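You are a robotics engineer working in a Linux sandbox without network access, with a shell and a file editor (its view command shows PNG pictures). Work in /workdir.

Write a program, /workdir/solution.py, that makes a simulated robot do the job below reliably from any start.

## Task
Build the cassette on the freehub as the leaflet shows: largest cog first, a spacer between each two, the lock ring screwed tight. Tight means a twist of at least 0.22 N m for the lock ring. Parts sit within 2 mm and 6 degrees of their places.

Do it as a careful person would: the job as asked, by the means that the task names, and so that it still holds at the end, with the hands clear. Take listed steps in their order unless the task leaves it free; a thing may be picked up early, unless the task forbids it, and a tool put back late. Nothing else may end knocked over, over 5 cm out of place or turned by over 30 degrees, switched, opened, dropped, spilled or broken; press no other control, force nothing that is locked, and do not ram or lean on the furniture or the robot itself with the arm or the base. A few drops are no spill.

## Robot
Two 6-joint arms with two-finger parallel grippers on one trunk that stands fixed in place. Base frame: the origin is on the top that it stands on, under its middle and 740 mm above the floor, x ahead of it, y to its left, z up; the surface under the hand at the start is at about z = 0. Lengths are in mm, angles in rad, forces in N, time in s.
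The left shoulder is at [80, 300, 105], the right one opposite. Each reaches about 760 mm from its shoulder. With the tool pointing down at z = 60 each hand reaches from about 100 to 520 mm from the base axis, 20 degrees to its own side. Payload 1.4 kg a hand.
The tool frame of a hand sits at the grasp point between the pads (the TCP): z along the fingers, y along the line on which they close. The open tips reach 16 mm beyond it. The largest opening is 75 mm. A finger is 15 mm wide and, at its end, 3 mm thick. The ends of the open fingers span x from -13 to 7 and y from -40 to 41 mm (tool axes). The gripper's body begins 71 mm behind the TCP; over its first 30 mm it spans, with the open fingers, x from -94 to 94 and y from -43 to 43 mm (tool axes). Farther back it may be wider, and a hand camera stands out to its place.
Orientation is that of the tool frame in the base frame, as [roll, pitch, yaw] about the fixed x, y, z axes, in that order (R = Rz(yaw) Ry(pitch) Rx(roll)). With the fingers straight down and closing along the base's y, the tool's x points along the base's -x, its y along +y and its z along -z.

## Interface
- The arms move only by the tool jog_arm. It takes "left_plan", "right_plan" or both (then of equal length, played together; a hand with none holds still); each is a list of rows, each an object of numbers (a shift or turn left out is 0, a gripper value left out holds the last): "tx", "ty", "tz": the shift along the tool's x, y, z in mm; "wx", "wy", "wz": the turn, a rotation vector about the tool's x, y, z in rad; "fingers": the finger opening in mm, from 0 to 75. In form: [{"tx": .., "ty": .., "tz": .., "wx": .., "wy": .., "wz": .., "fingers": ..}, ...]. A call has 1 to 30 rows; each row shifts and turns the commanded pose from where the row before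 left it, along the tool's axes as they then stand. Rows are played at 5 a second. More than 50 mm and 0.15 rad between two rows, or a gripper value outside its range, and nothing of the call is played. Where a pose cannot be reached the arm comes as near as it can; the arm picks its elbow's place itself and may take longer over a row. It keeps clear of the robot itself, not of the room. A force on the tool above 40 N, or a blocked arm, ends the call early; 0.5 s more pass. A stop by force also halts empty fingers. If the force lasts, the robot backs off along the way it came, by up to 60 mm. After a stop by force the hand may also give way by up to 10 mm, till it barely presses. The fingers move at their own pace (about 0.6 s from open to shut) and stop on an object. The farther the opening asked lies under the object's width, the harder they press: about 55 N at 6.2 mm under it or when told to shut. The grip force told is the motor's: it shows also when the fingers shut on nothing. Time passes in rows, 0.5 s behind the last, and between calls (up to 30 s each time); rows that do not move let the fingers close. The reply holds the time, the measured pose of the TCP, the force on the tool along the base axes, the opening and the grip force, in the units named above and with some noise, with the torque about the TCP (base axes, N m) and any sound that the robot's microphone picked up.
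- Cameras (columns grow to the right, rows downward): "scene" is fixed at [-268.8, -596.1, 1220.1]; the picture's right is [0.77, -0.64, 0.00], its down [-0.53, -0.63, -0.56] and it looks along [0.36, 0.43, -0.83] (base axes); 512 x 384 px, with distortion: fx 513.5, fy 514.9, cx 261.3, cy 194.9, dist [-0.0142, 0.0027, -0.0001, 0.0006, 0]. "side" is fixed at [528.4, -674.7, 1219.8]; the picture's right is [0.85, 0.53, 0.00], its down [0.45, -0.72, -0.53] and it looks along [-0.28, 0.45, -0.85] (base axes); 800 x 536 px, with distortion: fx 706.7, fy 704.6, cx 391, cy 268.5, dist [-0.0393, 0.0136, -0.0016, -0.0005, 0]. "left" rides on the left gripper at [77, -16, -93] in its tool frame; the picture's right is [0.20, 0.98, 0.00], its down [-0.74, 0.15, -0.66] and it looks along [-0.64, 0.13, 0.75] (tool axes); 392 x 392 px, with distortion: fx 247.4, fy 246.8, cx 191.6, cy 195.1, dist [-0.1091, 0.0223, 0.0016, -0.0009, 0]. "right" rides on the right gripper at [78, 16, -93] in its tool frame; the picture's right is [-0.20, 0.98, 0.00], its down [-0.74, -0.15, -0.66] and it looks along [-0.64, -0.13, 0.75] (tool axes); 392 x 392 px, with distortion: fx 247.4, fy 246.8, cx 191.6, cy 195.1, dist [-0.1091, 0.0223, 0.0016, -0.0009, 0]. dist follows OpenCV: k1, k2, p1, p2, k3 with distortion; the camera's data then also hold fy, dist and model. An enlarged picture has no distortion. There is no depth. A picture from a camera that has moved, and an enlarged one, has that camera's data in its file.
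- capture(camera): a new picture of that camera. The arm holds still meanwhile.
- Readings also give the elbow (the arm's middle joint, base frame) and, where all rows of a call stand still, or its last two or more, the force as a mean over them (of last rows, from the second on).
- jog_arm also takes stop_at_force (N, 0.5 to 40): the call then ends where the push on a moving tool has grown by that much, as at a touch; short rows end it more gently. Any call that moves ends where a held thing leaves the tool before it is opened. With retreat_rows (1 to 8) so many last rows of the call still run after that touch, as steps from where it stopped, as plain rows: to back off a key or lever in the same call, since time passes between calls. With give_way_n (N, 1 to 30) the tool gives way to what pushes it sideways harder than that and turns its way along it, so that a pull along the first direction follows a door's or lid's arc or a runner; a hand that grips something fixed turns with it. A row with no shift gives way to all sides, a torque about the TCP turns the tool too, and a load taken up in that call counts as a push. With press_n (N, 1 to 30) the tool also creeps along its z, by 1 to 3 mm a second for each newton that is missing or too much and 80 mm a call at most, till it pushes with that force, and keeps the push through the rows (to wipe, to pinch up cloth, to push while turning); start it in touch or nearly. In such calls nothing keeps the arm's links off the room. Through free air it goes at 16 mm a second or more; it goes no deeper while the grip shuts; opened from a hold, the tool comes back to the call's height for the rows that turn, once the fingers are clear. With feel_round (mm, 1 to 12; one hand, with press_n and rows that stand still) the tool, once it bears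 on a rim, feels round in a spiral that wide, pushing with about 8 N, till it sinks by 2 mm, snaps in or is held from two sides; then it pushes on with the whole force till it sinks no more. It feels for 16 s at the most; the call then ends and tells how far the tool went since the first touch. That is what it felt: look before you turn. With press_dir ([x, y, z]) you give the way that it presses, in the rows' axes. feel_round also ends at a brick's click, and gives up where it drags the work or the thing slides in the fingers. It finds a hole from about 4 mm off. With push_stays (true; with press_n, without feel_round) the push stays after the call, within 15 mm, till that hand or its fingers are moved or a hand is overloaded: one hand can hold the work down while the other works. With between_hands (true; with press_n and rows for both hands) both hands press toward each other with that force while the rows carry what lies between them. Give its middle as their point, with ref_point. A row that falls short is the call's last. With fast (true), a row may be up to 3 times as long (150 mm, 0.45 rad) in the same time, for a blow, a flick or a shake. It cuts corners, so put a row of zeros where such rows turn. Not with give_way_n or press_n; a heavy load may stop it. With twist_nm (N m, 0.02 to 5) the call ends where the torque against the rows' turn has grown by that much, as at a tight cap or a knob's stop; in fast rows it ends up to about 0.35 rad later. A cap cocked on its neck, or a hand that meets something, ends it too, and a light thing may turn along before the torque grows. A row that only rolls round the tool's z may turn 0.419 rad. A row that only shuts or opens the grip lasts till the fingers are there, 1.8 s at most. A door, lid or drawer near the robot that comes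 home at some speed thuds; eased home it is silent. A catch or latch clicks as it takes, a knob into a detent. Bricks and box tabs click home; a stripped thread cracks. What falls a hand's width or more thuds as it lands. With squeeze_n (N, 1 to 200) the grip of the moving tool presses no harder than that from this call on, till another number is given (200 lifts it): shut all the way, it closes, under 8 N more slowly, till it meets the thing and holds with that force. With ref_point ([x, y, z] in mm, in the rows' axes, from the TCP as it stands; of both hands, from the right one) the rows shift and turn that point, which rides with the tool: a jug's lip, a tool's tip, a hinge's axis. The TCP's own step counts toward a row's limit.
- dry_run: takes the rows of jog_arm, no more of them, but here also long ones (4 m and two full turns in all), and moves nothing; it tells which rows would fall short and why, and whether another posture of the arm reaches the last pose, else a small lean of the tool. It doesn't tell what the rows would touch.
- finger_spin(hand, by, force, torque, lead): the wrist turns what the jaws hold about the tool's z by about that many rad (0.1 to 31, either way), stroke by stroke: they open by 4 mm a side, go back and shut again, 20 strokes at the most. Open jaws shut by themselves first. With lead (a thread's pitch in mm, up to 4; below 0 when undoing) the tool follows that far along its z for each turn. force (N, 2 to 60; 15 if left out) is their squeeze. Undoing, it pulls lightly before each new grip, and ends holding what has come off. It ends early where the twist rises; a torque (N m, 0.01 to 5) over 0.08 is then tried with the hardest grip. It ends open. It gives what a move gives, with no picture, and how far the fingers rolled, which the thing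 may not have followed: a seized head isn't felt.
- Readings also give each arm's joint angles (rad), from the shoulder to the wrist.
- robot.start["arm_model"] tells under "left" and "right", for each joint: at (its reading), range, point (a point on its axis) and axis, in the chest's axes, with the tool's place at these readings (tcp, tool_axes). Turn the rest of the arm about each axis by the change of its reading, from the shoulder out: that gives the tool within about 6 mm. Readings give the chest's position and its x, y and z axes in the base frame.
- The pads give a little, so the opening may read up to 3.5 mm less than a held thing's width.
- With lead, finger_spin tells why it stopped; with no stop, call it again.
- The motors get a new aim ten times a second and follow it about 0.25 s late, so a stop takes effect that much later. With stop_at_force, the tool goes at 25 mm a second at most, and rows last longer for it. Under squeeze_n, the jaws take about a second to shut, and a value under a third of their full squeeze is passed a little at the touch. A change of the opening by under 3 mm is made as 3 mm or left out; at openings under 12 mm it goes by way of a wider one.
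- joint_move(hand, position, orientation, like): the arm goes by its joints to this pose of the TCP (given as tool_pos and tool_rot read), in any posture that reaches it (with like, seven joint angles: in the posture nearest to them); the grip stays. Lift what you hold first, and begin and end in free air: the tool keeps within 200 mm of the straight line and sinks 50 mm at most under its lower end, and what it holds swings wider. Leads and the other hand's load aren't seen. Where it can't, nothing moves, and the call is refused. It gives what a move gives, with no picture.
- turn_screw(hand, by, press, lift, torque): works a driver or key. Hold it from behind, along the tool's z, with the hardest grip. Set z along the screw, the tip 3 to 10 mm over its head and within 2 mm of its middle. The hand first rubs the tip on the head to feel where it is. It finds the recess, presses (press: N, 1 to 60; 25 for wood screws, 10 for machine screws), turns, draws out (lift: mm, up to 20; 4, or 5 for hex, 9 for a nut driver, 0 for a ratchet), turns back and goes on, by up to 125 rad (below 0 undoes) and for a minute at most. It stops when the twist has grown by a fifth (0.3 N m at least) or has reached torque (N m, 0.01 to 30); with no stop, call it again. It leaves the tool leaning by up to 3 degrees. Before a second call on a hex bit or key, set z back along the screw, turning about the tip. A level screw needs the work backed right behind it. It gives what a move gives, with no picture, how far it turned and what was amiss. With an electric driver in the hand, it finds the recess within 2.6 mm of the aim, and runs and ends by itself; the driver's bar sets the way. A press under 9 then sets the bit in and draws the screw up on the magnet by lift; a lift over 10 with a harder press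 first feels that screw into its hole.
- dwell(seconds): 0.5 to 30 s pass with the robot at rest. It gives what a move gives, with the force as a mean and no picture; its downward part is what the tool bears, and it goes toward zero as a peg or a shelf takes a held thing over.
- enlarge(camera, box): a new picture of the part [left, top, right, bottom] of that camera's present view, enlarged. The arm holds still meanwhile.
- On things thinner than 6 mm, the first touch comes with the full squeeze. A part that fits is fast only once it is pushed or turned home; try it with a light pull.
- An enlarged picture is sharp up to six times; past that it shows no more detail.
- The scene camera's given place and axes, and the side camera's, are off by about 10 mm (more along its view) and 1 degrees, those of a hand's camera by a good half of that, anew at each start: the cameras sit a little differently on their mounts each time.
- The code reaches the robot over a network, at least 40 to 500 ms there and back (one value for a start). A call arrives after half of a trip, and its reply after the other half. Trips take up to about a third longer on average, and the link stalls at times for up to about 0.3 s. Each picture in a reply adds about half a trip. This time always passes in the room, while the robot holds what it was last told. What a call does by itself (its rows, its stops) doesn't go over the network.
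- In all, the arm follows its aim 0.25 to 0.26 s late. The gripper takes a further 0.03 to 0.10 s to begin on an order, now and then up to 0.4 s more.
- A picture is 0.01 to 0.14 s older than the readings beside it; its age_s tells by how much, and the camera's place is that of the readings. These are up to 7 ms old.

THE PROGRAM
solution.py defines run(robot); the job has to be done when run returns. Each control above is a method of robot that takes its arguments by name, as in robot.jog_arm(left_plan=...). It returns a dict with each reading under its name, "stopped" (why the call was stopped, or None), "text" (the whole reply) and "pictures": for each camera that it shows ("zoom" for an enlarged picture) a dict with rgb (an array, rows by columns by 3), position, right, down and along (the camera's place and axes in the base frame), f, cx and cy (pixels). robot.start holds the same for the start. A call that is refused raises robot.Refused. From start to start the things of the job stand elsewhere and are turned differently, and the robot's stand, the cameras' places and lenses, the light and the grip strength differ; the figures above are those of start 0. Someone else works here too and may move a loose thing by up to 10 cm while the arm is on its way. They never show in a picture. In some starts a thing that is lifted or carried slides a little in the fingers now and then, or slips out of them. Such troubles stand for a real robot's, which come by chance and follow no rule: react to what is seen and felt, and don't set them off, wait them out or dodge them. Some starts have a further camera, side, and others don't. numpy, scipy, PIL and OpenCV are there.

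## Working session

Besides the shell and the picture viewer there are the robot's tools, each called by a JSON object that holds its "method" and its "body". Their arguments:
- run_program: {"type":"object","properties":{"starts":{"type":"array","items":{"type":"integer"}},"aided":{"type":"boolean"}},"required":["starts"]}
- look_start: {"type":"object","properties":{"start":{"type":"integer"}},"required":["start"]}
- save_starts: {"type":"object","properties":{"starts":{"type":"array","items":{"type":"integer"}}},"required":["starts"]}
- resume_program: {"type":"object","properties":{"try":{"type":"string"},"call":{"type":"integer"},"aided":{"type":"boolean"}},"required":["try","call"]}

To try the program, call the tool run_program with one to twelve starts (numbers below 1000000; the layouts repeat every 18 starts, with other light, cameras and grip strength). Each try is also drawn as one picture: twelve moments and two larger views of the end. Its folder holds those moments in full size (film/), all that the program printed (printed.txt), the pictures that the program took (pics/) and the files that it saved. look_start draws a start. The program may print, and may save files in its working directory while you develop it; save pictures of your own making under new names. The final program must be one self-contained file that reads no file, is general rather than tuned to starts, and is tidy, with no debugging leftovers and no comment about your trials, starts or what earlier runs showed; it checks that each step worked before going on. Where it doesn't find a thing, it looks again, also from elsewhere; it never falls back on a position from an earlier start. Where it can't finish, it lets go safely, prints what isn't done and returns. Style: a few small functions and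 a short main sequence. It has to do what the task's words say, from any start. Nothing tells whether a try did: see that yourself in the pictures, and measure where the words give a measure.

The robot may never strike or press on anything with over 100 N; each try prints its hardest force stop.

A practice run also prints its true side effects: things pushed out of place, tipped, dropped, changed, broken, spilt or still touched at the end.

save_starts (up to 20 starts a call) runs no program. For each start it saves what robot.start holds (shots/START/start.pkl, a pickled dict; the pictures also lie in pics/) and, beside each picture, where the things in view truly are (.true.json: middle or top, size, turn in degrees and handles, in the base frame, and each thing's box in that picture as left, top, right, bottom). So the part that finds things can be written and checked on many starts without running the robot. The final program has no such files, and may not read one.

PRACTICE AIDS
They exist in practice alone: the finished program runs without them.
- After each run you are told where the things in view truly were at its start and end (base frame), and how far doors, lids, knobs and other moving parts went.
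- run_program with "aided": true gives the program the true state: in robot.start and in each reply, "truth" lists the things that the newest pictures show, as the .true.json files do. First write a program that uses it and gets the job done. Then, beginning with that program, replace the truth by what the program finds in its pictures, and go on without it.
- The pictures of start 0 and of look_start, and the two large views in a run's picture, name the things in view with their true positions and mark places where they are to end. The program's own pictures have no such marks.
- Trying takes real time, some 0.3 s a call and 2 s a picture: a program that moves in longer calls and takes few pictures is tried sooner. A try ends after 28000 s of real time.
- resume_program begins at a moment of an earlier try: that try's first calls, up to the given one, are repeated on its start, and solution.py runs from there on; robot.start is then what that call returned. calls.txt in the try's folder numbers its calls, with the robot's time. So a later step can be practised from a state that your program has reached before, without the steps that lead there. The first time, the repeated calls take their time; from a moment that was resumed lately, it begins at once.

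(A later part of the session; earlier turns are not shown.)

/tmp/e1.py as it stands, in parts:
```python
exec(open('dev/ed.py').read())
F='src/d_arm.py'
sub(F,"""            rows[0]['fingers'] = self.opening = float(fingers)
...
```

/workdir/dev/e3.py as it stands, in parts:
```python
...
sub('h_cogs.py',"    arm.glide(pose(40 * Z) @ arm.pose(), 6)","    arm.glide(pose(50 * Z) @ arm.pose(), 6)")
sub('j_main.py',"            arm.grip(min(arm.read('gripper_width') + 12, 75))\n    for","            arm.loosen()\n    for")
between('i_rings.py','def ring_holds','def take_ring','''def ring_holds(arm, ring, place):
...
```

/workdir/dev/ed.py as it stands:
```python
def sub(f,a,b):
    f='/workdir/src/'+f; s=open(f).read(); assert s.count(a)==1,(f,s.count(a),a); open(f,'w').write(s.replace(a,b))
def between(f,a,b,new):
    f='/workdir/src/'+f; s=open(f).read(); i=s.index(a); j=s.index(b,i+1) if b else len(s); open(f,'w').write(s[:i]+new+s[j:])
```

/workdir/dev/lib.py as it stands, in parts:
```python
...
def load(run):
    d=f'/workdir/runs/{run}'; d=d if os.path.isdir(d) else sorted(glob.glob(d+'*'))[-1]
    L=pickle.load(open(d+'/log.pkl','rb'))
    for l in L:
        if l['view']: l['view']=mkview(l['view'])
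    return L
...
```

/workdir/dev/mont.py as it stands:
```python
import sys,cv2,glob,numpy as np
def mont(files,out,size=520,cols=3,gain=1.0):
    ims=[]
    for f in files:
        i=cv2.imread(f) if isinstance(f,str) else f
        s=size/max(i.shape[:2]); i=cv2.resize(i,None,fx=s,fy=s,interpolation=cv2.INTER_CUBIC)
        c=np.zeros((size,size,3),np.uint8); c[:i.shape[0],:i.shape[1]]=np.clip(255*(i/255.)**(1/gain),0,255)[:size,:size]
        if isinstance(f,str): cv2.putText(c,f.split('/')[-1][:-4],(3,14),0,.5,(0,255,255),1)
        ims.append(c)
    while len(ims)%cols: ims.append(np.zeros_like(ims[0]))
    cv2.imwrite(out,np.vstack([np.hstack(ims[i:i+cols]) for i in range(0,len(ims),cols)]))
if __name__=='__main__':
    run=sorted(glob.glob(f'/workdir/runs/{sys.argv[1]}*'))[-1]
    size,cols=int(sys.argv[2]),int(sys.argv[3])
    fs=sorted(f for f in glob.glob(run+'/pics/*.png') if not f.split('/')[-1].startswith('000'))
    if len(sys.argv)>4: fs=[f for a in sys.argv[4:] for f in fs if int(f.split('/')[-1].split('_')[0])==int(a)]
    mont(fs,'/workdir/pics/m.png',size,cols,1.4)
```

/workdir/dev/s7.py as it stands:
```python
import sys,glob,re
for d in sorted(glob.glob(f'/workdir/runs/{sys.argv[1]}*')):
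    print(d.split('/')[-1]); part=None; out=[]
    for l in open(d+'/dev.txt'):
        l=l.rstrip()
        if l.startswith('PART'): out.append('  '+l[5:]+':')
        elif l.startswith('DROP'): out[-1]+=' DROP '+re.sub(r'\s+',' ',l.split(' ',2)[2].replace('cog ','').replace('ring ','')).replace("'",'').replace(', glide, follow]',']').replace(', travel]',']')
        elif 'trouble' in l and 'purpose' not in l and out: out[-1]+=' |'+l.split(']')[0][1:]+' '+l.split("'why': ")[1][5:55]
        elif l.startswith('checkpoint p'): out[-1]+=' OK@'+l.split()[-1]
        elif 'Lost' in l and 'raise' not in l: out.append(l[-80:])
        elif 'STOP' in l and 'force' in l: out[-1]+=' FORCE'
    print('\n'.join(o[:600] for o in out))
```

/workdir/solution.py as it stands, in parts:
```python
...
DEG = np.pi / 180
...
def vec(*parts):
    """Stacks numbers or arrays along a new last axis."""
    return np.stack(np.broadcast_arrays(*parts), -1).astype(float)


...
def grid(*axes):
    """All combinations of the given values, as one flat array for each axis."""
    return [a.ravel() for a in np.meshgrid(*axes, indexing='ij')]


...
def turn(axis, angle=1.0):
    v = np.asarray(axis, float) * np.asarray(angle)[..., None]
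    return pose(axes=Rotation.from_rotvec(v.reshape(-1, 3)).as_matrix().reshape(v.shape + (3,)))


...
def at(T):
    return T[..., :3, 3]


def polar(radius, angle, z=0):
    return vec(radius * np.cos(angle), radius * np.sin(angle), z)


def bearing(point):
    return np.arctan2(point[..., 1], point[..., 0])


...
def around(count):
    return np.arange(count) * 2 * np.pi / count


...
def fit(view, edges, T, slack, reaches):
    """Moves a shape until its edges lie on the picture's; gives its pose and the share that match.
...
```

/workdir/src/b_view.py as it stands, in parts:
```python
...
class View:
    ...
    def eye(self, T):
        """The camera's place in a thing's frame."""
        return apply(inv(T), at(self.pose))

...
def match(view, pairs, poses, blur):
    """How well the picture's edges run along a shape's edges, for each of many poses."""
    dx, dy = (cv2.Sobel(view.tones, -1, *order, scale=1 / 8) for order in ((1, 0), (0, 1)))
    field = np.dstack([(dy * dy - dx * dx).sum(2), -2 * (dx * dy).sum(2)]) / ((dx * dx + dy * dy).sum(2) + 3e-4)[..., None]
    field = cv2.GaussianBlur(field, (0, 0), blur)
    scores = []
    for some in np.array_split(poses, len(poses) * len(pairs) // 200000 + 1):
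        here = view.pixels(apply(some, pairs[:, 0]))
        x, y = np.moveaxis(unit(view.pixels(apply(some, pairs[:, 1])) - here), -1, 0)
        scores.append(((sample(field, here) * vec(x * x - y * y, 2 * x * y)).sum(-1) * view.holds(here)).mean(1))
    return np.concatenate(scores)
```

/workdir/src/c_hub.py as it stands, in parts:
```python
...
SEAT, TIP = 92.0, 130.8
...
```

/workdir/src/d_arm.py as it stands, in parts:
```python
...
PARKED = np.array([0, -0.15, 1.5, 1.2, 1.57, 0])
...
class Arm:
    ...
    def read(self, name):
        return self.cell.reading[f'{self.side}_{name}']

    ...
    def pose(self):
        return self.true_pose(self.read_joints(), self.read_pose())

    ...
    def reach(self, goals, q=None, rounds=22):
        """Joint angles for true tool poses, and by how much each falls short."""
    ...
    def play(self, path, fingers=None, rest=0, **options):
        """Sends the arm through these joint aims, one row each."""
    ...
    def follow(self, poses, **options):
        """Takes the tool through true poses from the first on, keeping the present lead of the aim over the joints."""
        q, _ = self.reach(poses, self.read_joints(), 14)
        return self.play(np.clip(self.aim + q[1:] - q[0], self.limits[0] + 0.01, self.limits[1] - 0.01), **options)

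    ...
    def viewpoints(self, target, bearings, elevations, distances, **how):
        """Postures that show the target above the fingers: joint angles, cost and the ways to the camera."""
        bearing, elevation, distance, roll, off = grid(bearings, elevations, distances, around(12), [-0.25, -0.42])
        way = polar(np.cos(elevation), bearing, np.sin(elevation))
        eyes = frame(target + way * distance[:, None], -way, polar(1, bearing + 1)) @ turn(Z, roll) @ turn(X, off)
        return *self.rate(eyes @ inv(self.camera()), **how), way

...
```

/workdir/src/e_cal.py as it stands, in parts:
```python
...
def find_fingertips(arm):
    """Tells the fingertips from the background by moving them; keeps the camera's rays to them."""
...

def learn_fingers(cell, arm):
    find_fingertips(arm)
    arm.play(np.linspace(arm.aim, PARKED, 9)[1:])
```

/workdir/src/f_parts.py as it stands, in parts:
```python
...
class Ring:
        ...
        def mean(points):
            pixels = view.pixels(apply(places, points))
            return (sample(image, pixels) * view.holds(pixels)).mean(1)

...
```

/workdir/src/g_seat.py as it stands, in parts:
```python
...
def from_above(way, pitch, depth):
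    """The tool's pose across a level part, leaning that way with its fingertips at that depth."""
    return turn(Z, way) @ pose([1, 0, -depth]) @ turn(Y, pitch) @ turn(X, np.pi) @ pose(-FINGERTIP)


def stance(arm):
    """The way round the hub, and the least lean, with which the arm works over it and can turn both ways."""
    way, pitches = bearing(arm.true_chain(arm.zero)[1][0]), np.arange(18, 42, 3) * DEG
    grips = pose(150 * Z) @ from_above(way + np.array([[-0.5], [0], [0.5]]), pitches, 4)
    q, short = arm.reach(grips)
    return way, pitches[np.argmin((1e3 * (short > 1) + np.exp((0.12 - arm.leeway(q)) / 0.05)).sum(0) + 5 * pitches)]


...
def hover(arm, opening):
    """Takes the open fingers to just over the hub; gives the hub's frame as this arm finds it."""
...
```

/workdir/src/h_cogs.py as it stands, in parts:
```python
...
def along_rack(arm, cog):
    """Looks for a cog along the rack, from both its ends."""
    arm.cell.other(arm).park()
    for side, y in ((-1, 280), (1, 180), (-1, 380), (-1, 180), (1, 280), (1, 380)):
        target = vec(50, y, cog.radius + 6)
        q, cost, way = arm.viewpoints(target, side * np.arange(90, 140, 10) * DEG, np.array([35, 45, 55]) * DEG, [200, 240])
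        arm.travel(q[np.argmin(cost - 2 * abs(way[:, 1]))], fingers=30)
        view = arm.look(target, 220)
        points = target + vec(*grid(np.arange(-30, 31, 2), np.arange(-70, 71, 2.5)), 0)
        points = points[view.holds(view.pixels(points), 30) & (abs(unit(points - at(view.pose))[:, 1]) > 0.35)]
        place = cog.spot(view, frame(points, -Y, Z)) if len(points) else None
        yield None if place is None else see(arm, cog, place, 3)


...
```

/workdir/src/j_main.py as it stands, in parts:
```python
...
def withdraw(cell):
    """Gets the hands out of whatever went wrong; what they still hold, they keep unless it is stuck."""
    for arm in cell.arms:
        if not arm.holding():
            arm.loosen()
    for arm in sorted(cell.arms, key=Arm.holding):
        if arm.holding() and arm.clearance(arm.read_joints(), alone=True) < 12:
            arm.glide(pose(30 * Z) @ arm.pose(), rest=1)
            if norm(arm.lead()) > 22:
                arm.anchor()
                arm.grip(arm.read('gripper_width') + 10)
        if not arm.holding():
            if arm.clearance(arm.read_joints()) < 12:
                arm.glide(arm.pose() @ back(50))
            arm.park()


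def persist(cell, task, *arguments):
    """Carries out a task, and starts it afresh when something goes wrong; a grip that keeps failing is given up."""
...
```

```bash
cd /workdir && sed -i "s#F='src/d_arm.py'#F='d_arm.py'#" /tmp/e1.py && python3 /tmp/e1.py && cat > /tmp/e2.py <<'EOF'
exec(open('dev/ed.py').read())
sub('e_cal.py',"""def learn_fingers(cell, arm):
    find_fingertips(arm)
    arm.play(np.linspace(arm.aim, PARKED, 9)[1:])
""","""def learn_fingers(cell):
    for arm in cell.arms:
        find_fingertips(arm)
        arm.play(np.linspace(arm.aim, PARKED, 9)[1:])
""")
sub('j_main.py',"""    for arm in cell.arms:
        persist(cell, learn_fingers, arm)
""","""    persist(cell, learn_fingers)
""")
sub('b_view.py',"""    field = np.dstack([(dy * dy - dx * dx).sum(2), -2 * (dx * dy).sum(2)]) / ((dx * dx + dy * dy).sum(2) + 3e-4)[..., None]
    field = cv2.GaussianBlur(field, (0, 0), blur)
""","""    field = np.dstack([(dy * dy - dx * dx).sum(2), -2 * (dx * dy).sum(2)])
    field = cv2.GaussianBlur(field / ((dx * dx + dy * dy).sum(2) + 3e-4)[..., None], (0, 0), blur)
""")
EOF
python3 /tmp/e2.py; grep -v "^ *note(" -h src/[a-y]*.py | awk 'length>120'
```

```text
               (steel, polar(10, around(12), TIP)), (dark, polar(2, around(4), 136)), (steel, polar(25, around(20), 88)),
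        straight = self.reach(pose((at(start) + at(end)) / 2 + 60 * spread[:, :3], middle[:3, :3]), (here + q) / 2, 8)[0]
            turned = fit(view, lambda _: plain, T, slack, (2 * scale + 2, scale + 2, 3))[0] @ turn(Z, around(self.teeth))
        return mean(polar((self.radius + self.inner) / 2, angles, rise / 2)) - mean(polar(self.radius + 2.5, angles, rise))
    arm.follow(hover(arm, 39) @ pose(vec(0, 0, heights)) @ from_above(way + np.pad(0.5 * np.sin(2 * t), 3), pitch, 0), rest=1)
        q, cost, way = arm.viewpoints(target, side * np.arange(90, 140, 10) * DEG, np.array([35, 45, 55]) * DEG, [200, 240])
    return turn(Z, stance(arm)[0]) @ pose(place) @ turn(Y, tilt * DEG) @ turn(Z, -bearing(inv(arm.held)[:3, 0])) @ inv(arm.held)
```

```bash
cd /workdir && cat > /tmp/e3.py <<'EOF'
exec(open('dev/ed.py').read())
sub('c_hub.py',"""               (steel, polar(10, around(12), TIP)), (dark, polar(2, around(4), 136)), (steel, polar(25, around(20), 88)),
               (dark, polar(17.2, *grid(around(12), [97, 105, 113])))]
""","""               (steel, polar(10, around(12), TIP)), (dark, polar(2, around(4), 136)),
               (steel, polar(25, around(20), 88)), (dark, polar(17.2, *grid(around(12), [97, 105, 113])))]
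""")
sub('d_arm.py',"""        straight = self.reach(pose((at(start) + at(end)) / 2 + 60 * spread[:, :3], middle[:3, :3]), (here + q) / 2, 8)[0]
        vias = np.vstack([straight, (here + q) / 2 + 0.4 * spread, PARKED + 0.4 * spread[::2]])
""","""        tools, halfway = pose((at(start) + at(end)) / 2 + 60 * spread[:, :3], middle[:3, :3]), (here + q) / 2
        vias = np.vstack([self.reach(tools, halfway, 8)[0], halfway + 0.4 * spread, PARKED + 0.4 * spread[::2]])
""")
sub('f_parts.py',"""            turned = fit(view, lambda _: plain, T, slack, (2 * scale + 2, scale + 2, 3))[0] @ turn(Z, around(self.teeth))
""","""            T = fit(view, lambda _: plain, T, slack, (2 * scale + 2, scale + 2, 3))[0]
            turned = T @ turn(Z, around(self.teeth))
""")
sub('f_parts.py',"""        return mean(polar((self.radius + self.inner) / 2, angles, rise / 2)) - mean(polar(self.radius + 2.5, angles, rise))
""","""        wall, outside = polar((self.radius + self.inner) / 2, angles, rise / 2), polar(self.radius + 2.5, angles, rise)
        return mean(wall) - mean(outside)
""")
sub('g_seat.py',"""    arm.follow(hover(arm, 39) @ pose(vec(0, 0, heights)) @ from_above(way + np.pad(0.5 * np.sin(2 * t), 3), pitch, 0), rest=1)
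""","""    strokes = pose(vec(0, 0, heights)) @ from_above(way + np.pad(0.5 * np.sin(2 * t), 3), pitch, 0)
    arm.follow(hover(arm, 39) @ strokes, rest=1)
""")
sub('h_cogs.py',"""        target = vec(50, y, cog.radius + 6)
        q, cost, way = arm.viewpoints(target, side * np.arange(90, 140, 10) * DEG, np.array([35, 45, 55]) * DEG, [200, 240])
""","""        target, bearings = vec(50, y, cog.radius + 6), side * np.arange(90, 140, 10) * DEG
        q, cost, way = arm.viewpoints(target, bearings, np.array([35, 45, 55]) * DEG, [200, 240])
""")
sub('i_rings.py',"""    return turn(Z, stance(arm)[0]) @ pose(place) @ turn(Y, tilt * DEG) @ turn(Z, -bearing(inv(arm.held)[:3, 0])) @ inv(arm.held)
""","""    hold = inv(arm.held)
    return turn(Z, stance(arm)[0]) @ pose(place) @ turn(Y, tilt * DEG) @ turn(Z, -bearing(hold[:3, 0])) @ hold
""")
EOF
python3 /tmp/e3.py; python3 dev/final.py; cp solution.py dev/final_v2.py; dev/mk.sh xg
```

```text
lines 1461 longer than 120: 0
```

{"method": "run_program", "body": {"starts": [306,307,308,309,310,311]}}

```text
start 306: the program ran to its end; ended at 1602 s after 707 calls; force stops 0; side effects: none; picture: runs/046_start306/film.png
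truly, at the start (base frame, mm): twenty-eight tooth cog middle [290.0, 241.0, 64.0], turned 88.0 degrees; cog spacer middle [226.0, -251.0, 17.0], turned -93.0 degrees; twenty-four tooth cog middle [290.0, 143.0, 57.0], turned 90.0 degrees; cog spacer middle [214.0, -327.0, 17.0], turned -90.0 degrees; twenty-one tooth cog middle [290.0, 343.0, 50.0], turned 90.0 degrees; cog spacer middle [220.0, -400.0, 17.0], turned -90.0 degrees; eighteen tooth cog middle [289.0, 95.0, 44.0], turned 0.0 degrees; cog spacer middle [308.0, -262.0, 14.0], turned -87.0 degrees; sixteen tooth cog middle [289.0, 195.0, 40.0], turned 0.0 degrees; cog spacer middle [309.0, -338.0, 14.0], turned -90.0 degrees; fourteen tooth cog middle [288.0, 295.0, 36.0], turned 0.0 degrees; lock ring middle [310.0, -400.0, 20.0], turned -90.0 degrees; leaflet middle [508.0, -45.0, 133.0], turned -92.0 degrees; small enamel tin middle [580.0, 530.0, 36.0], turned -110.0 degrees; enamel mug middle [580.0, -630.0, 40.0], turned -76.0 degrees
truly, at the end (base frame, mm): twenty-eight tooth cog middle [239.0, -50.0, 93.0], turned -170.0 degrees; cog spacer middle [239.0, -50.0, 112.0], turned -131.0 degrees; twenty-four tooth cog middle [240.0, -51.0, 99.0], turned -170.0 degrees; cog spacer middle [240.0, -50.0, 96.0], turned 55.0 degrees; twenty-one tooth cog middle [240.0, -51.0, 104.0], turned -169.0 degrees; cog spacer middle [240.0, -50.0, 118.0], turned 54.0 degrees; eighteen tooth cog middle [240.0, -51.0, 110.0], turned -171.0 degrees; cog spacer middle [240.0, -50.0, 101.0], turned -122.0 degrees; sixteen tooth cog middle [239.0, -50.0, 115.0], turned -171.0 degrees; cog spacer middle [240.0, -50.0, 107.0], turned 55.0 degrees; fourteen tooth cog middle [239.0, -51.0, 121.0], turned -170.0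 degrees; lock ring middle [240.0, -50.0, 127.0], turned 14.0 degrees; leaflet middle [508.0, -45.0, 133.0], turned -92.0 degrees; small enamel tin middle [580.0, 530.0, 36.0], turned -110.0 degrees; enamel mug middle [580.0, -630.0, 40.0], turned -76.0 degrees
the left arm: the 24T cog slipped out; trying again
DONE 707 1602.3

start 307: the program ran to its end; ended at 1336 s after 631 calls; force stops 0; side effects: none; picture: runs/046_start307/film.png
truly, at the start (base frame, mm): twenty-eight tooth cog middle [340.0, 343.0, 65.0], turned 90.0 degrees; cog spacer middle [268.0, -160.0, 14.0], turned -89.0 degrees; twenty-four tooth cog middle [340.0, 243.0, 57.0], turned 90.0 degrees; cog spacer middle [265.0, -234.0, 14.0], turned -94.0 degrees; twenty-one tooth cog middle [340.0, 443.0, 50.0], turned 90.0 degrees; cog spacer middle [270.0, -300.0, 17.0], turned -90.0 degrees; eighteen tooth cog middle [339.0, 195.0, 44.0], turned 0.0 degrees; cog spacer middle [362.0, -150.0, 17.0], turned -87.0 degrees; sixteen tooth cog middle [339.0, 295.0, 40.0], turned 0.0 degrees; cog spacer middle [360.0, -225.0, 17.0], turned -90.0 degrees; fourteen tooth cog middle [338.0, 395.0, 36.0], turned 0.0 degrees; lock ring middle [360.0, -300.0, 20.0], turned -90.0 degrees; leaflet middle [559.0, 13.0, 133.0], turned -96.0 degrees; enamel mug middle [630.0, -530.0, 40.0], turned -76.0 degrees; small enamel tin middle [630.0, 630.0, 36.0], turned -110.0 degrees
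truly, at the end (base frame, mm): twenty-eight tooth cog middle [290.0, 50.0, 93.0], turned -169.0 degrees; cog spacer middle [290.0, 50.0, 107.0], turned -121.0 degrees; twenty-four tooth cog middle [289.0, 50.0, 99.0], turned -169.0 degrees; cog spacer middle [290.0, 50.0, 112.0], turned -126.0 degrees; twenty-one tooth cog middle [290.0, 50.0, 104.0], turned -169.0 degrees; cog spacer middle [290.0, 50.0, 118.0], turned -122.0 degrees; eighteen tooth cog middle [289.0, 50.0, 110.0], turned -170.0 degrees; cog spacer middle [290.0, 50.0, 96.0], turned -121.0 degrees; sixteen tooth cog middle [289.0, 49.0, 115.0], turned -171.0 degrees; cog spacer middle [290.0, 50.0, 101.0], turned -123.0 degrees; fourteen tooth cog middle [290.0, 50.0, 121.0], turned -168.0 degrees; lock ring middle [290.0, 50.0, 127.0], turned 31.0 degrees; leaflet middle [559.0, 13.0, 133.0], turned -96.0 degrees; enamel mug middle [630.0, -530.0, 40.0], turned -76.0 degrees
DONE 631 1335.8

start 308: the program ran to its end; ended at 1519 s after 723 calls; force stops 0; side effects: none; picture: runs/046_start308/film.png
truly, at the start (base frame, mm): twenty-eight tooth cog middle [340.0, 393.0, 65.0], turned 90.0 degrees; cog spacer middle [270.0, -100.0, 17.0], turned -90.0 degrees; twenty-four tooth cog middle [340.0, 293.0, 57.0], turned 90.0 degrees; cog spacer middle [270.0, -175.0, 17.0], turned -90.0 degrees; twenty-one tooth cog middle [340.0, 493.0, 50.0], turned 90.0 degrees; cog spacer middle [268.0, -238.0, 14.0], turned -95.0 degrees; eighteen tooth cog middle [339.0, 245.0, 44.0], turned 0.0 degrees; cog spacer middle [358.0, -108.0, 17.0], turned -92.0 degrees; sixteen tooth cog middle [339.0, 345.0, 40.0], turned 0.0 degrees; cog spacer middle [359.0, -175.0, 17.0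], turned -88.0 degrees; fourteen tooth cog middle [338.0, 445.0, 36.0], turned 0.0 degrees; lock ring middle [360.0, -250.0, 20.0], turned -90.0 degrees; leaflet middle [551.0, 83.0, 133.0], turned -101.0 degrees; enamel mug middle [630.0, -480.0, 40.0], turned -76.0 degrees
truly, at the end (base frame, mm): twenty-eight tooth cog middle [290.0, 100.0, 93.0], turned -170.0 degrees; cog spacer middle [290.0, 100.0, 112.0], turned -119.0 degrees; twenty-four tooth cog middle [290.0, 99.0, 99.0], turned -169.0 degrees; cog spacer middle [290.0, 100.0, 107.0], turned -119.0 degrees; twenty-one tooth cog middle [290.0, 100.0, 104.0], turned -169.0 degrees; cog spacer middle [290.0, 100.0, 101.0], turned -124.0 degrees; eighteen tooth cog middle [290.0, 100.0, 109.0], turned -171.0 degrees; cog spacer middle [290.0, 100.0, 118.0], turned 20.0 degrees; sixteen tooth cog middle [290.0, 100.0, 115.0], turned -172.0 degrees; cog spacer middle [290.0, 100.0, 96.0], turned -117.0 degrees; fourteen tooth cog middle [290.0, 100.0, 121.0], turned -169.0 degrees; lock ring middle [290.0, 100.0, 127.0], turned -165.0 degrees; leaflet middle [551.0, 83.0, 133.0], turned -101.0 degrees; enamel mug middle [630.0, -480.0, 40.0], turned -76.0 degrees
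the right hand did not get hold of the spacer; trying again
DONE 723 1518.9

start 309: the program ran to its end; ended at 1473 s after 712 calls; force stops 0; side effects: none; picture: runs/046_start309/film.png
truly, at the start (base frame, mm): twenty-eight tooth cog middle [340.0, 393.0, 65.0], turned 90.0 degrees; cog spacer middle [276.0, -102.0, 17.0], turned -90.0 degrees; twenty-four tooth cog middle [340.0, 293.0, 57.0], turned 90.0 degrees; cog spacer middle [274.0, -184.0, 14.0], turned -90.0 degrees; twenty-one tooth cog middle [340.0, 493.0, 50.0], turned 90.0 degrees; cog spacer middle [270.0, -250.0, 17.0], turned -90.0 degrees; eighteen tooth cog middle [339.0, 245.0, 44.0], turned 0.0 degrees; cog spacer middle [360.0, -100.0, 17.0], turned -90.0 degrees; sixteen tooth cog middle [339.0, 345.0, 40.0], turned 0.0 degrees; cog spacer middle [363.0, -164.0, 14.0], turned -89.0 degrees; fourteen tooth cog middle [338.0, 445.0, 36.0], turned 0.0 degrees; lock ring middle [360.0, -250.0, 20.0], turned -90.0 degrees; leaflet middle [559.0, 82.0, 133.0], turned -74.0 degrees; enamel mug middle [630.0, -480.0, 40.0], turned -76.0 degrees
truly, at the end (base frame, mm): twenty-eight tooth cog middle [290.0, 100.0, 93.0], turned -170.0 degrees; cog spacer middle [290.0, 100.0, 96.0], turned -116.0 degrees; twenty-four tooth cog middle [289.0, 100.0, 99.0], turned -170.0 degrees; cog spacer middle [290.0, 100.0, 101.0], turned -120.0 degrees; twenty-one tooth cog middle [290.0, 100.0, 104.0], turned -168.0 degrees; cog spacer middle [290.0, 100.0, 118.0], turned -116.0 degrees; eighteen tooth cog middle [290.0, 100.0, 110.0], turned -170.0 degrees; cog spacer middle [290.0, 100.0, 107.0], turned -117.0 degrees; sixteen tooth cog middle [290.0, 100.0,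 115.0], turned -171.0 degrees; cog spacer middle [290.0, 100.0, 112.0], turned -116.0 degrees; fourteen tooth cog middle [290.0, 100.0, 121.0], turned -169.0 degrees; lock ring middle [290.0, 100.0, 127.0], turned -165.0 degrees; leaflet middle [559.0, 82.0, 133.0], turned -74.0 degrees; enamel mug middle [630.0, -480.0, 40.0], turned -76.0 degrees
DONE 712 1473.2

start 310: the program ran to its end; ended at 1533 s after 672 calls; force stops 0; side effects: none; picture: runs/046_start310/film.png
truly, at the start (base frame, mm): twenty-eight tooth cog middle [340.0, 293.0, 65.0], turned 90.0 degrees; cog spacer middle [269.0, -213.0, 14.0], turned -81.0 degrees; twenty-four tooth cog middle [340.0, 193.0, 57.0], turned 90.0 degrees; cog spacer middle [270.0, -275.0, 17.0], turned -90.0 degrees; twenty-one tooth cog middle [340.0, 393.0, 50.0], turned 90.0 degrees; cog spacer middle [268.0, -339.0, 14.0], turned -88.0 degrees; eighteen tooth cog middle [339.0, 145.0, 44.0], turned 0.0 degrees; cog spacer middle [360.0, -200.0, 17.0], turned -104.0 degrees; sixteen tooth cog middle [339.0, 245.0, 40.0], turned 0.0 degrees; cog spacer middle [360.0, -275.0, 17.0], turned -90.0 degrees; fourteen tooth cog middle [338.0, 345.0, 36.0], turned 0.0 degrees; lock ring middle [364.0, -349.0, 20.0], turned -89.0 degrees; leaflet middle [535.0, -74.0, 133.0], turned -91.0 degrees; enamel mug middle [630.0, -580.0, 40.0], turned -76.0 degrees; small enamel tin middle [630.0, 580.0, 36.0], turned -110.0 degrees
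truly, at the end (base frame, mm): twenty-eight tooth cog middle [290.0, 0.0, 93.0], turned -171.0 degrees; cog spacer middle [290.0, 0.0, 112.0], turned -120.0 degrees; twenty-four tooth cog middle [290.0, -1.0, 99.0], turned -170.0 degrees; cog spacer middle [290.0, 1.0, 101.0], turned -128.0 degrees; twenty-one tooth cog middle [290.0, 0.0, 104.0], turned -172.0 degrees; cog spacer middle [290.0, 0.0, 118.0], turned 49.0 degrees; eighteen tooth cog middle [290.0, 0.0, 109.0], turned -173.0 degrees; cog spacer middle [290.0, 0.0, 96.0], turned -142.0 degrees; sixteen tooth cog middle [290.0, 0.0, 115.0], turned -174.0 degrees; cog spacer middle [290.0, 1.0, 107.0], turned -130.0 degrees; fourteen tooth cog middle [290.0, 0.0, 121.0], turned -169.0 degrees; lock ring middle [290.0, 0.0, 127.0], turned 14.0 degrees; leaflet middle [535.0, -74.0, 133.0], turned -91.0 degrees; enamel mug middle [630.0, -580.0, 40.0], turned -76.0 degrees; small enamel tin middle [630.0, 580.0, 36.0], turned -110.0 degrees
DONE 672 1533.3

start 311: the program ran to its end; ended at 1575 s after 676 calls; force stops 0; side effects: none; picture: runs/046_start311/film.png
truly, at the start (base frame, mm): twenty-eight tooth cog middle [340.0, 293.0, 65.0], turned 90.0 degrees; cog spacer middle [270.0, -200.0, 17.0], turned -90.0 degrees; twenty-four tooth cog middle [340.0, 193.0, 57.0], turned 90.0 degrees; cog spacer middle [270.0, -275.0, 17.0], turned -90.0 degrees; twenty-one tooth cog middle [340.0, 393.0, 50.0], turned 90.0 degrees; cog spacer middle [270.0, -350.0, 17.0], turned -90.0 degrees; eighteen tooth cog middle [339.0, 145.0, 44.0], turned 0.0 degrees; cog spacer middle [357.0, -209.0, 14.0], turned -96.0 degrees; sixteen tooth cog middle [339.0, 245.0, 40.0],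 turned 0.0 degrees; cog spacer middle [356.0, -275.0, 17.0], turned -95.0 degrees; fourteen tooth cog middle [338.0, 345.0, 36.0], turned 0.0 degrees; lock ring middle [355.0, -352.0, 20.0], turned -88.0 degrees; leaflet middle [507.0, -79.0, 133.0], turned -87.0 degrees; enamel mug middle [630.0, -580.0, 40.0], turned -76.0 degrees; small enamel tin middle [630.0, 580.0, 36.0], turned -110.0 degrees
truly, at the end (base frame, mm): twenty-eight tooth cog middle [289.0, 0.0, 93.0], turned -170.0 degrees; cog spacer middle [290.0, 1.0, 107.0], turned -126.0 degrees; twenty-four tooth cog middle [290.0, -1.0, 99.0], turned -169.0 degrees; cog spacer middle [290.0, 0.0, 112.0], turned -127.0 degrees; twenty-one tooth cog middle [289.0, -1.0, 104.0], turned -170.0 degrees; cog spacer middle [290.0, 0.0, 118.0], turned 52.0 degrees; eighteen tooth cog middle [289.0, 0.0, 110.0], turned -171.0 degrees; cog spacer middle [289.0, 0.0, 101.0], turned -131.0 degrees; sixteen tooth cog middle [290.0, 0.0, 115.0], turned -172.0 degrees; cog spacer middle [290.0, 1.0, 96.0], turned -131.0 degrees; fourteen tooth cog middle [290.0, 0.0, 121.0], turned -172.0 degrees; lock ring middle [290.0, 0.0, 127.0], turned 32.0 degrees; leaflet middle [507.0, -79.0, 133.0], turned -87.0 degrees; enamel mug middle [630.0, -580.0, 40.0], turned -76.0 degrees; small enamel tin middle [630.0, 580.0, 36.0], turned -110.0 degrees
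DONE 676 1574.5
```

```bash
cd /workdir; python3 dev/s7.py 046
```

```text
046_start306
  0 28T cog: OK@102
  1 spacer: OK@139
  2 24T cog: |155 left arm: the 24T cog slipped out'} OK@222
  3 spacer: OK@252
  4 21T cog: OK@307
  5 spacer: OK@343
  6 18T cog: OK@394
  7 spacer: OK@428
  8 16T cog: OK@474
  9 spacer: OK@507
  10 14T cog: OK@554
  11 lock ring: OK@706
046_start307
  0 28T cog: OK@98
  1 spacer: OK@130
  2 24T cog: OK@178
  3 spacer: OK@208
  4 21T cog: OK@257
  5 spacer: OK@286
  6 18T cog: OK@331
  7 spacer: OK@358
  8 16T cog: OK@397
  9 spacer: OK@426
  10 14T cog: OK@469
  11 lock ring: OK@630
046_start308
  0 28T cog: OK@103
  1 spacer: OK@131
  2 24T cog: OK@184
  3 spacer: OK@222
  4 21T cog: OK@277
  5 spacer: OK@315
  6 18T cog: OK@371
  7 spacer: |391 right hand did not get hold of the spacer'} OK@423
  8 16T cog: OK@475
  9 spacer: OK@513
  10 14T cog: OK@566
  11 lock ring: OK@722
046_start309
  0 28T cog: OK@110
  1 spacer: OK@140
  2 24T cog: OK@198
  3 spacer: OK@231
  4 21T cog: OK@289
  5 spacer: OK@318
  6 18T cog: OK@360
  7 spacer: OK@419
  8 16T cog: OK@464
  9 spacer: OK@497
  10 14T cog: OK@556
  11 lock ring: OK@711
046_start310
  0 28T cog: OK@102
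  1 spacer: OK@133
  2 24T cog: OK@185
  3 spacer: OK@212
  4 21T cog: OK@261
  5 spacer: OK@298
  6 18T cog: OK@349
  7 spacer: OK@381
  8 16T cog: OK@430
  9 spacer: OK@459
  10 14T cog: OK@509
  11 lock ring: OK@671
046_start311
  0 28T cog: OK@114
  1 spacer: OK@147
  2 24T cog: OK@192
  3 spacer: OK@219
  4 21T cog: OK@276
  5 spacer: OK@302
  6 18T cog: OK@350
  7 spacer: OK@383
  8 16T cog: OK@432
  9 spacer: OK@464
  10 14T cog: OK@518
  11 lock ring: OK@675
```

View /workdir/runs/046_start306/film.png

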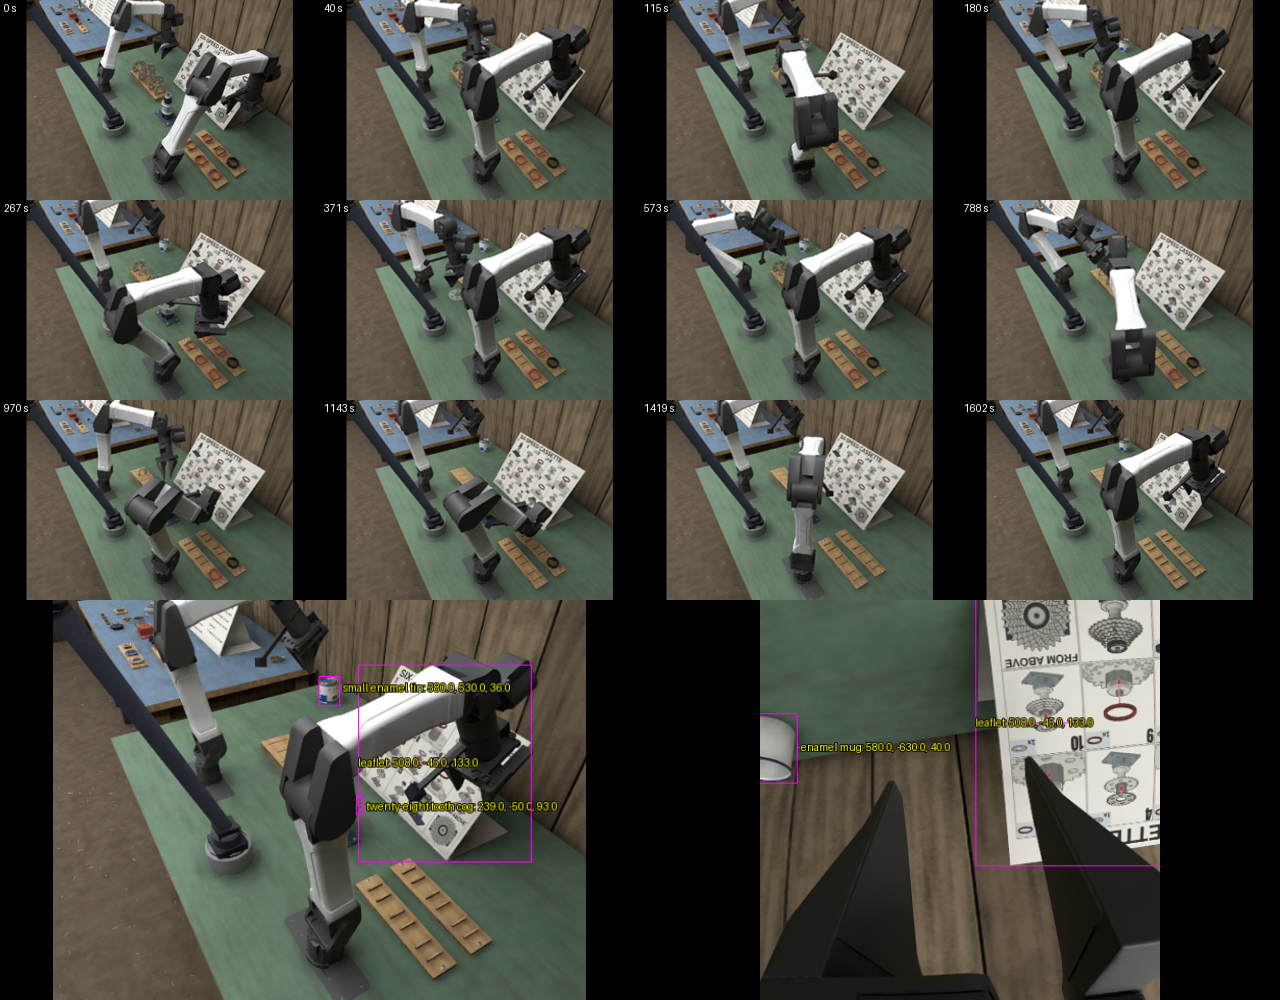

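```bash
cd /workdir && cat dev/lib.py | head -40; ls pics | head -50; ls runs | head -12; ls runs/001*/pics | head
```

```text
import glob,pickle,json,sys,os
for _f in sorted(glob.glob('/workdir/src/[a-y]_*.py')): exec(compile(open(_f).read(),_f,'exec'),globals())
np.set_printoptions(precision=2,suppress=True,linewidth=200)
sys.path.insert(0,'/workdir/dev')
from mont import mont
def true_hub(s):
    d=json.load(open(f'/workdir/shots/{s%18}/pics/000_scene.true.json'))
    c=[t for t in d['things'] if t['name'].startswith('eighteen')][0]['centre']; return np.array([round(c[0]-50,-1),round(c[1]-145,-1),0])
def draw(v,*sets,k=2,gain=1.):
    im=cv2.resize(v.rgb[:,:,::-1],None,fx=k,fy=k,interpolation=cv2.INTER_CUBIC); im=(255*(im/255.)**(1/gain)).astype(np.uint8)
    for P,c in zip(sets,[(0,0,255),(0,255,0),(255,0,255),(0,255,255),(255,255,0),(255,0,0)]*5):
        for u in v.pixels(np.reshape(P,(-1,3))): cv2.circle(im,tuple(np.clip(np.round((u+.5)*k-.5),-99,9999).astype(int).tolist()),1,c,-1)
    return im
exec(open('/workdir/src/z_dev.py').read().split('def run(')[0],globals())
def load(run):
    d=f'/workdir/runs/{run}'; d=d if os.path.isdir(d) else sorted(glob.glob(d+'*'))[-1]
    L=pickle.load(open(d+'/log.pkl','rb'))
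    for l in L:
        if l['view']: l['view']=mkview(l['view'])
    return L
class Fake:
    Refused=Exception
    def __init__(s,start): s.start=pickle.load(open(f'/workdir/shots/{start}/start.pkl','rb'))
def fake_cell(s):
    c=Cell(Fake(s)); h=true_hub(s)
    for a in c.arms:
        a.errors[:2]=-h[:2]; a.guess[:2]=-h[:2]; park(a)
    return c
def park(a,q=PARKED):
    j=np.zeros(7); j[JOINTS]=q; r=a.cell.reading; r[a.side+'_joint angles']=j; T=a.chain(q)[0]
    r[a.side+'_tool_pos']=at(T); r[a.side+'_tool_rot']=Rotation.from_matrix(T[:3,:3]).as_euler('xyz')
def tile(l,size,gain=1.3,label=''):
    v=l['view']; S=[]
    if l['tag']=='tip': S=[apply(l['T'],tip_edges(v.eye(l['T']))[:,0])]
    if l.get('_P') is not None: S=[l['_P']]
    im=draw(v,*S,k=2 if S else 1,gain=gain); im=cv2.resize(im,(size,size),interpolation=cv2.INTER_AREA); cv2.putText(im,f"{label} {l['n']} {l['tag']}",(3,14),0,.5,(0,255,255),1); return im
def show(runs,tags=None,size=392,cols=4,sl=slice(None),gain=1.3,out='/workdir/pics/m.png'):
    ims=[]
    for run in [runs] if isinstance(runs,str) else runs:
        ims+=[tile(l,size,gain,run.split('start')[-1]) for l in [l for l in load(run) if l['view'] and (tags is None or l['tag'] in tags)][sl]]
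a.png
b.png
m.png
n.png
scenes0.png
scenes1.png
002_start15
003_start15
004_start15
005_start15
006_start15
007_start15
008_start0
008_start14
008_start17
008_start6
009_start15
009_start6ls: cannot access 'runs/001*/pics': No such file or directory
```

```bash
cd /workdir && cat > solution.py <<'EOF'
import cv2
def run(robot):
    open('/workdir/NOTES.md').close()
    cam = 'side' if 'side' in robot.start['pictures'] else 'scene'
    print(list(robot.start['pictures']))
    cv2.imwrite('scene.png', robot.start['pictures']['scene']['rgb'][:, :, ::-1])
EOF
python3 - <<'EOF'
exec(open('dev/lib.py').read())
L=load('046_start307')
ims=[]
for l in L:
    if l['tag']=='cog' and l['view'] is not None and l['share']>0.6 and l['teeth'] in (28,21,14):
        v=l['view']; im=(255*(v.rgb[:,:,::-1]/255.)**(1/1.2)).astype(np.uint8); im=cv2.resize(im,(392,392))
        cv2.putText(im,f"{l['n']} {l['teeth']} eye z {v.eye(l['T'])[2]:.0f}",(3,14),0,.5,(0,255,255),1); ims.append(im)
print(len(ims)); ims=ims[:12]
cv2.imwrite('pics/m.png',np.vstack([np.hstack(ims[i:i+4]) for i in range(0,12,4)]))
EOF
ls runs/002_start15/pics runs/003_start15/pics | head -40
```

```text
15
runs/002_start15/pics:
000_left.json
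000_left.png
000_right.json
000_right.png
000_scene.json
000_scene.png
000_side.json
000_side.png
001_zoom.json
001_zoom.png
002_zoom.json
002_zoom.png
003_zoom.json
003_zoom.png
004_zoom.json
004_zoom.png
005_zoom.json
005_zoom.png
006_zoom.json
006_zoom.png
007_zoom.json
007_zoom.png
008_zoom.json
008_zoom.png

runs/003_start15/pics:
000_left.json
000_left.png
000_right.json
000_right.png
000_scene.json
000_scene.png
000_side.json
000_side.png
009_right.json
009_right.png
010_zoom.json
010_zoom.png
```

View /workdir/pics/m.png

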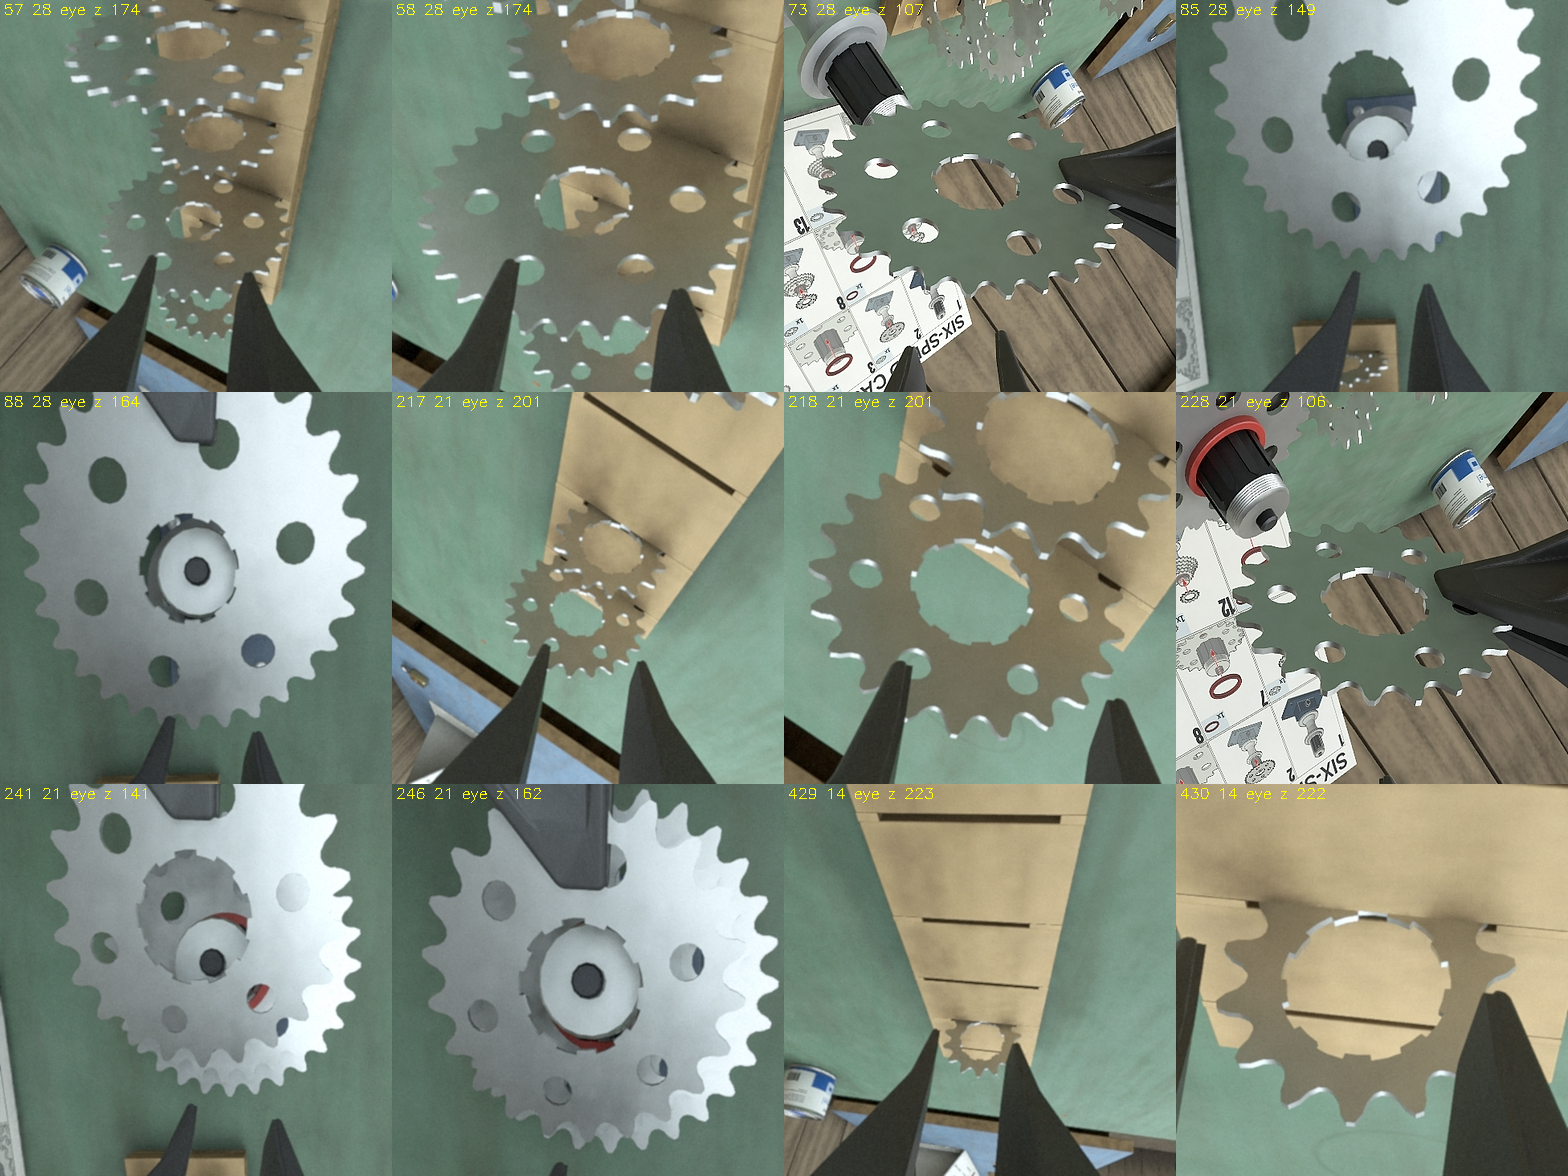

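```bash
cd /workdir && python3 - <<'EOF'
import cv2,glob,numpy as np
fs=sorted(glob.glob('runs/002_start15/pics/00[1-8]_zoom.png'))
ims=[cv2.resize(cv2.imread(f),(400,300)) for f in fs]
cv2.imwrite('pics/m.png',np.vstack([np.hstack(ims[:4]),np.hstack(ims[4:8])]))
print([cv2.imread(f).shape for f in fs])
EOF
```

```text
[(384, 512, 3), (384, 512, 3), (384, 512, 3), (384, 512, 3), (384, 512, 3), (384, 512, 3), (384, 512, 3), (384, 512, 3)]
```

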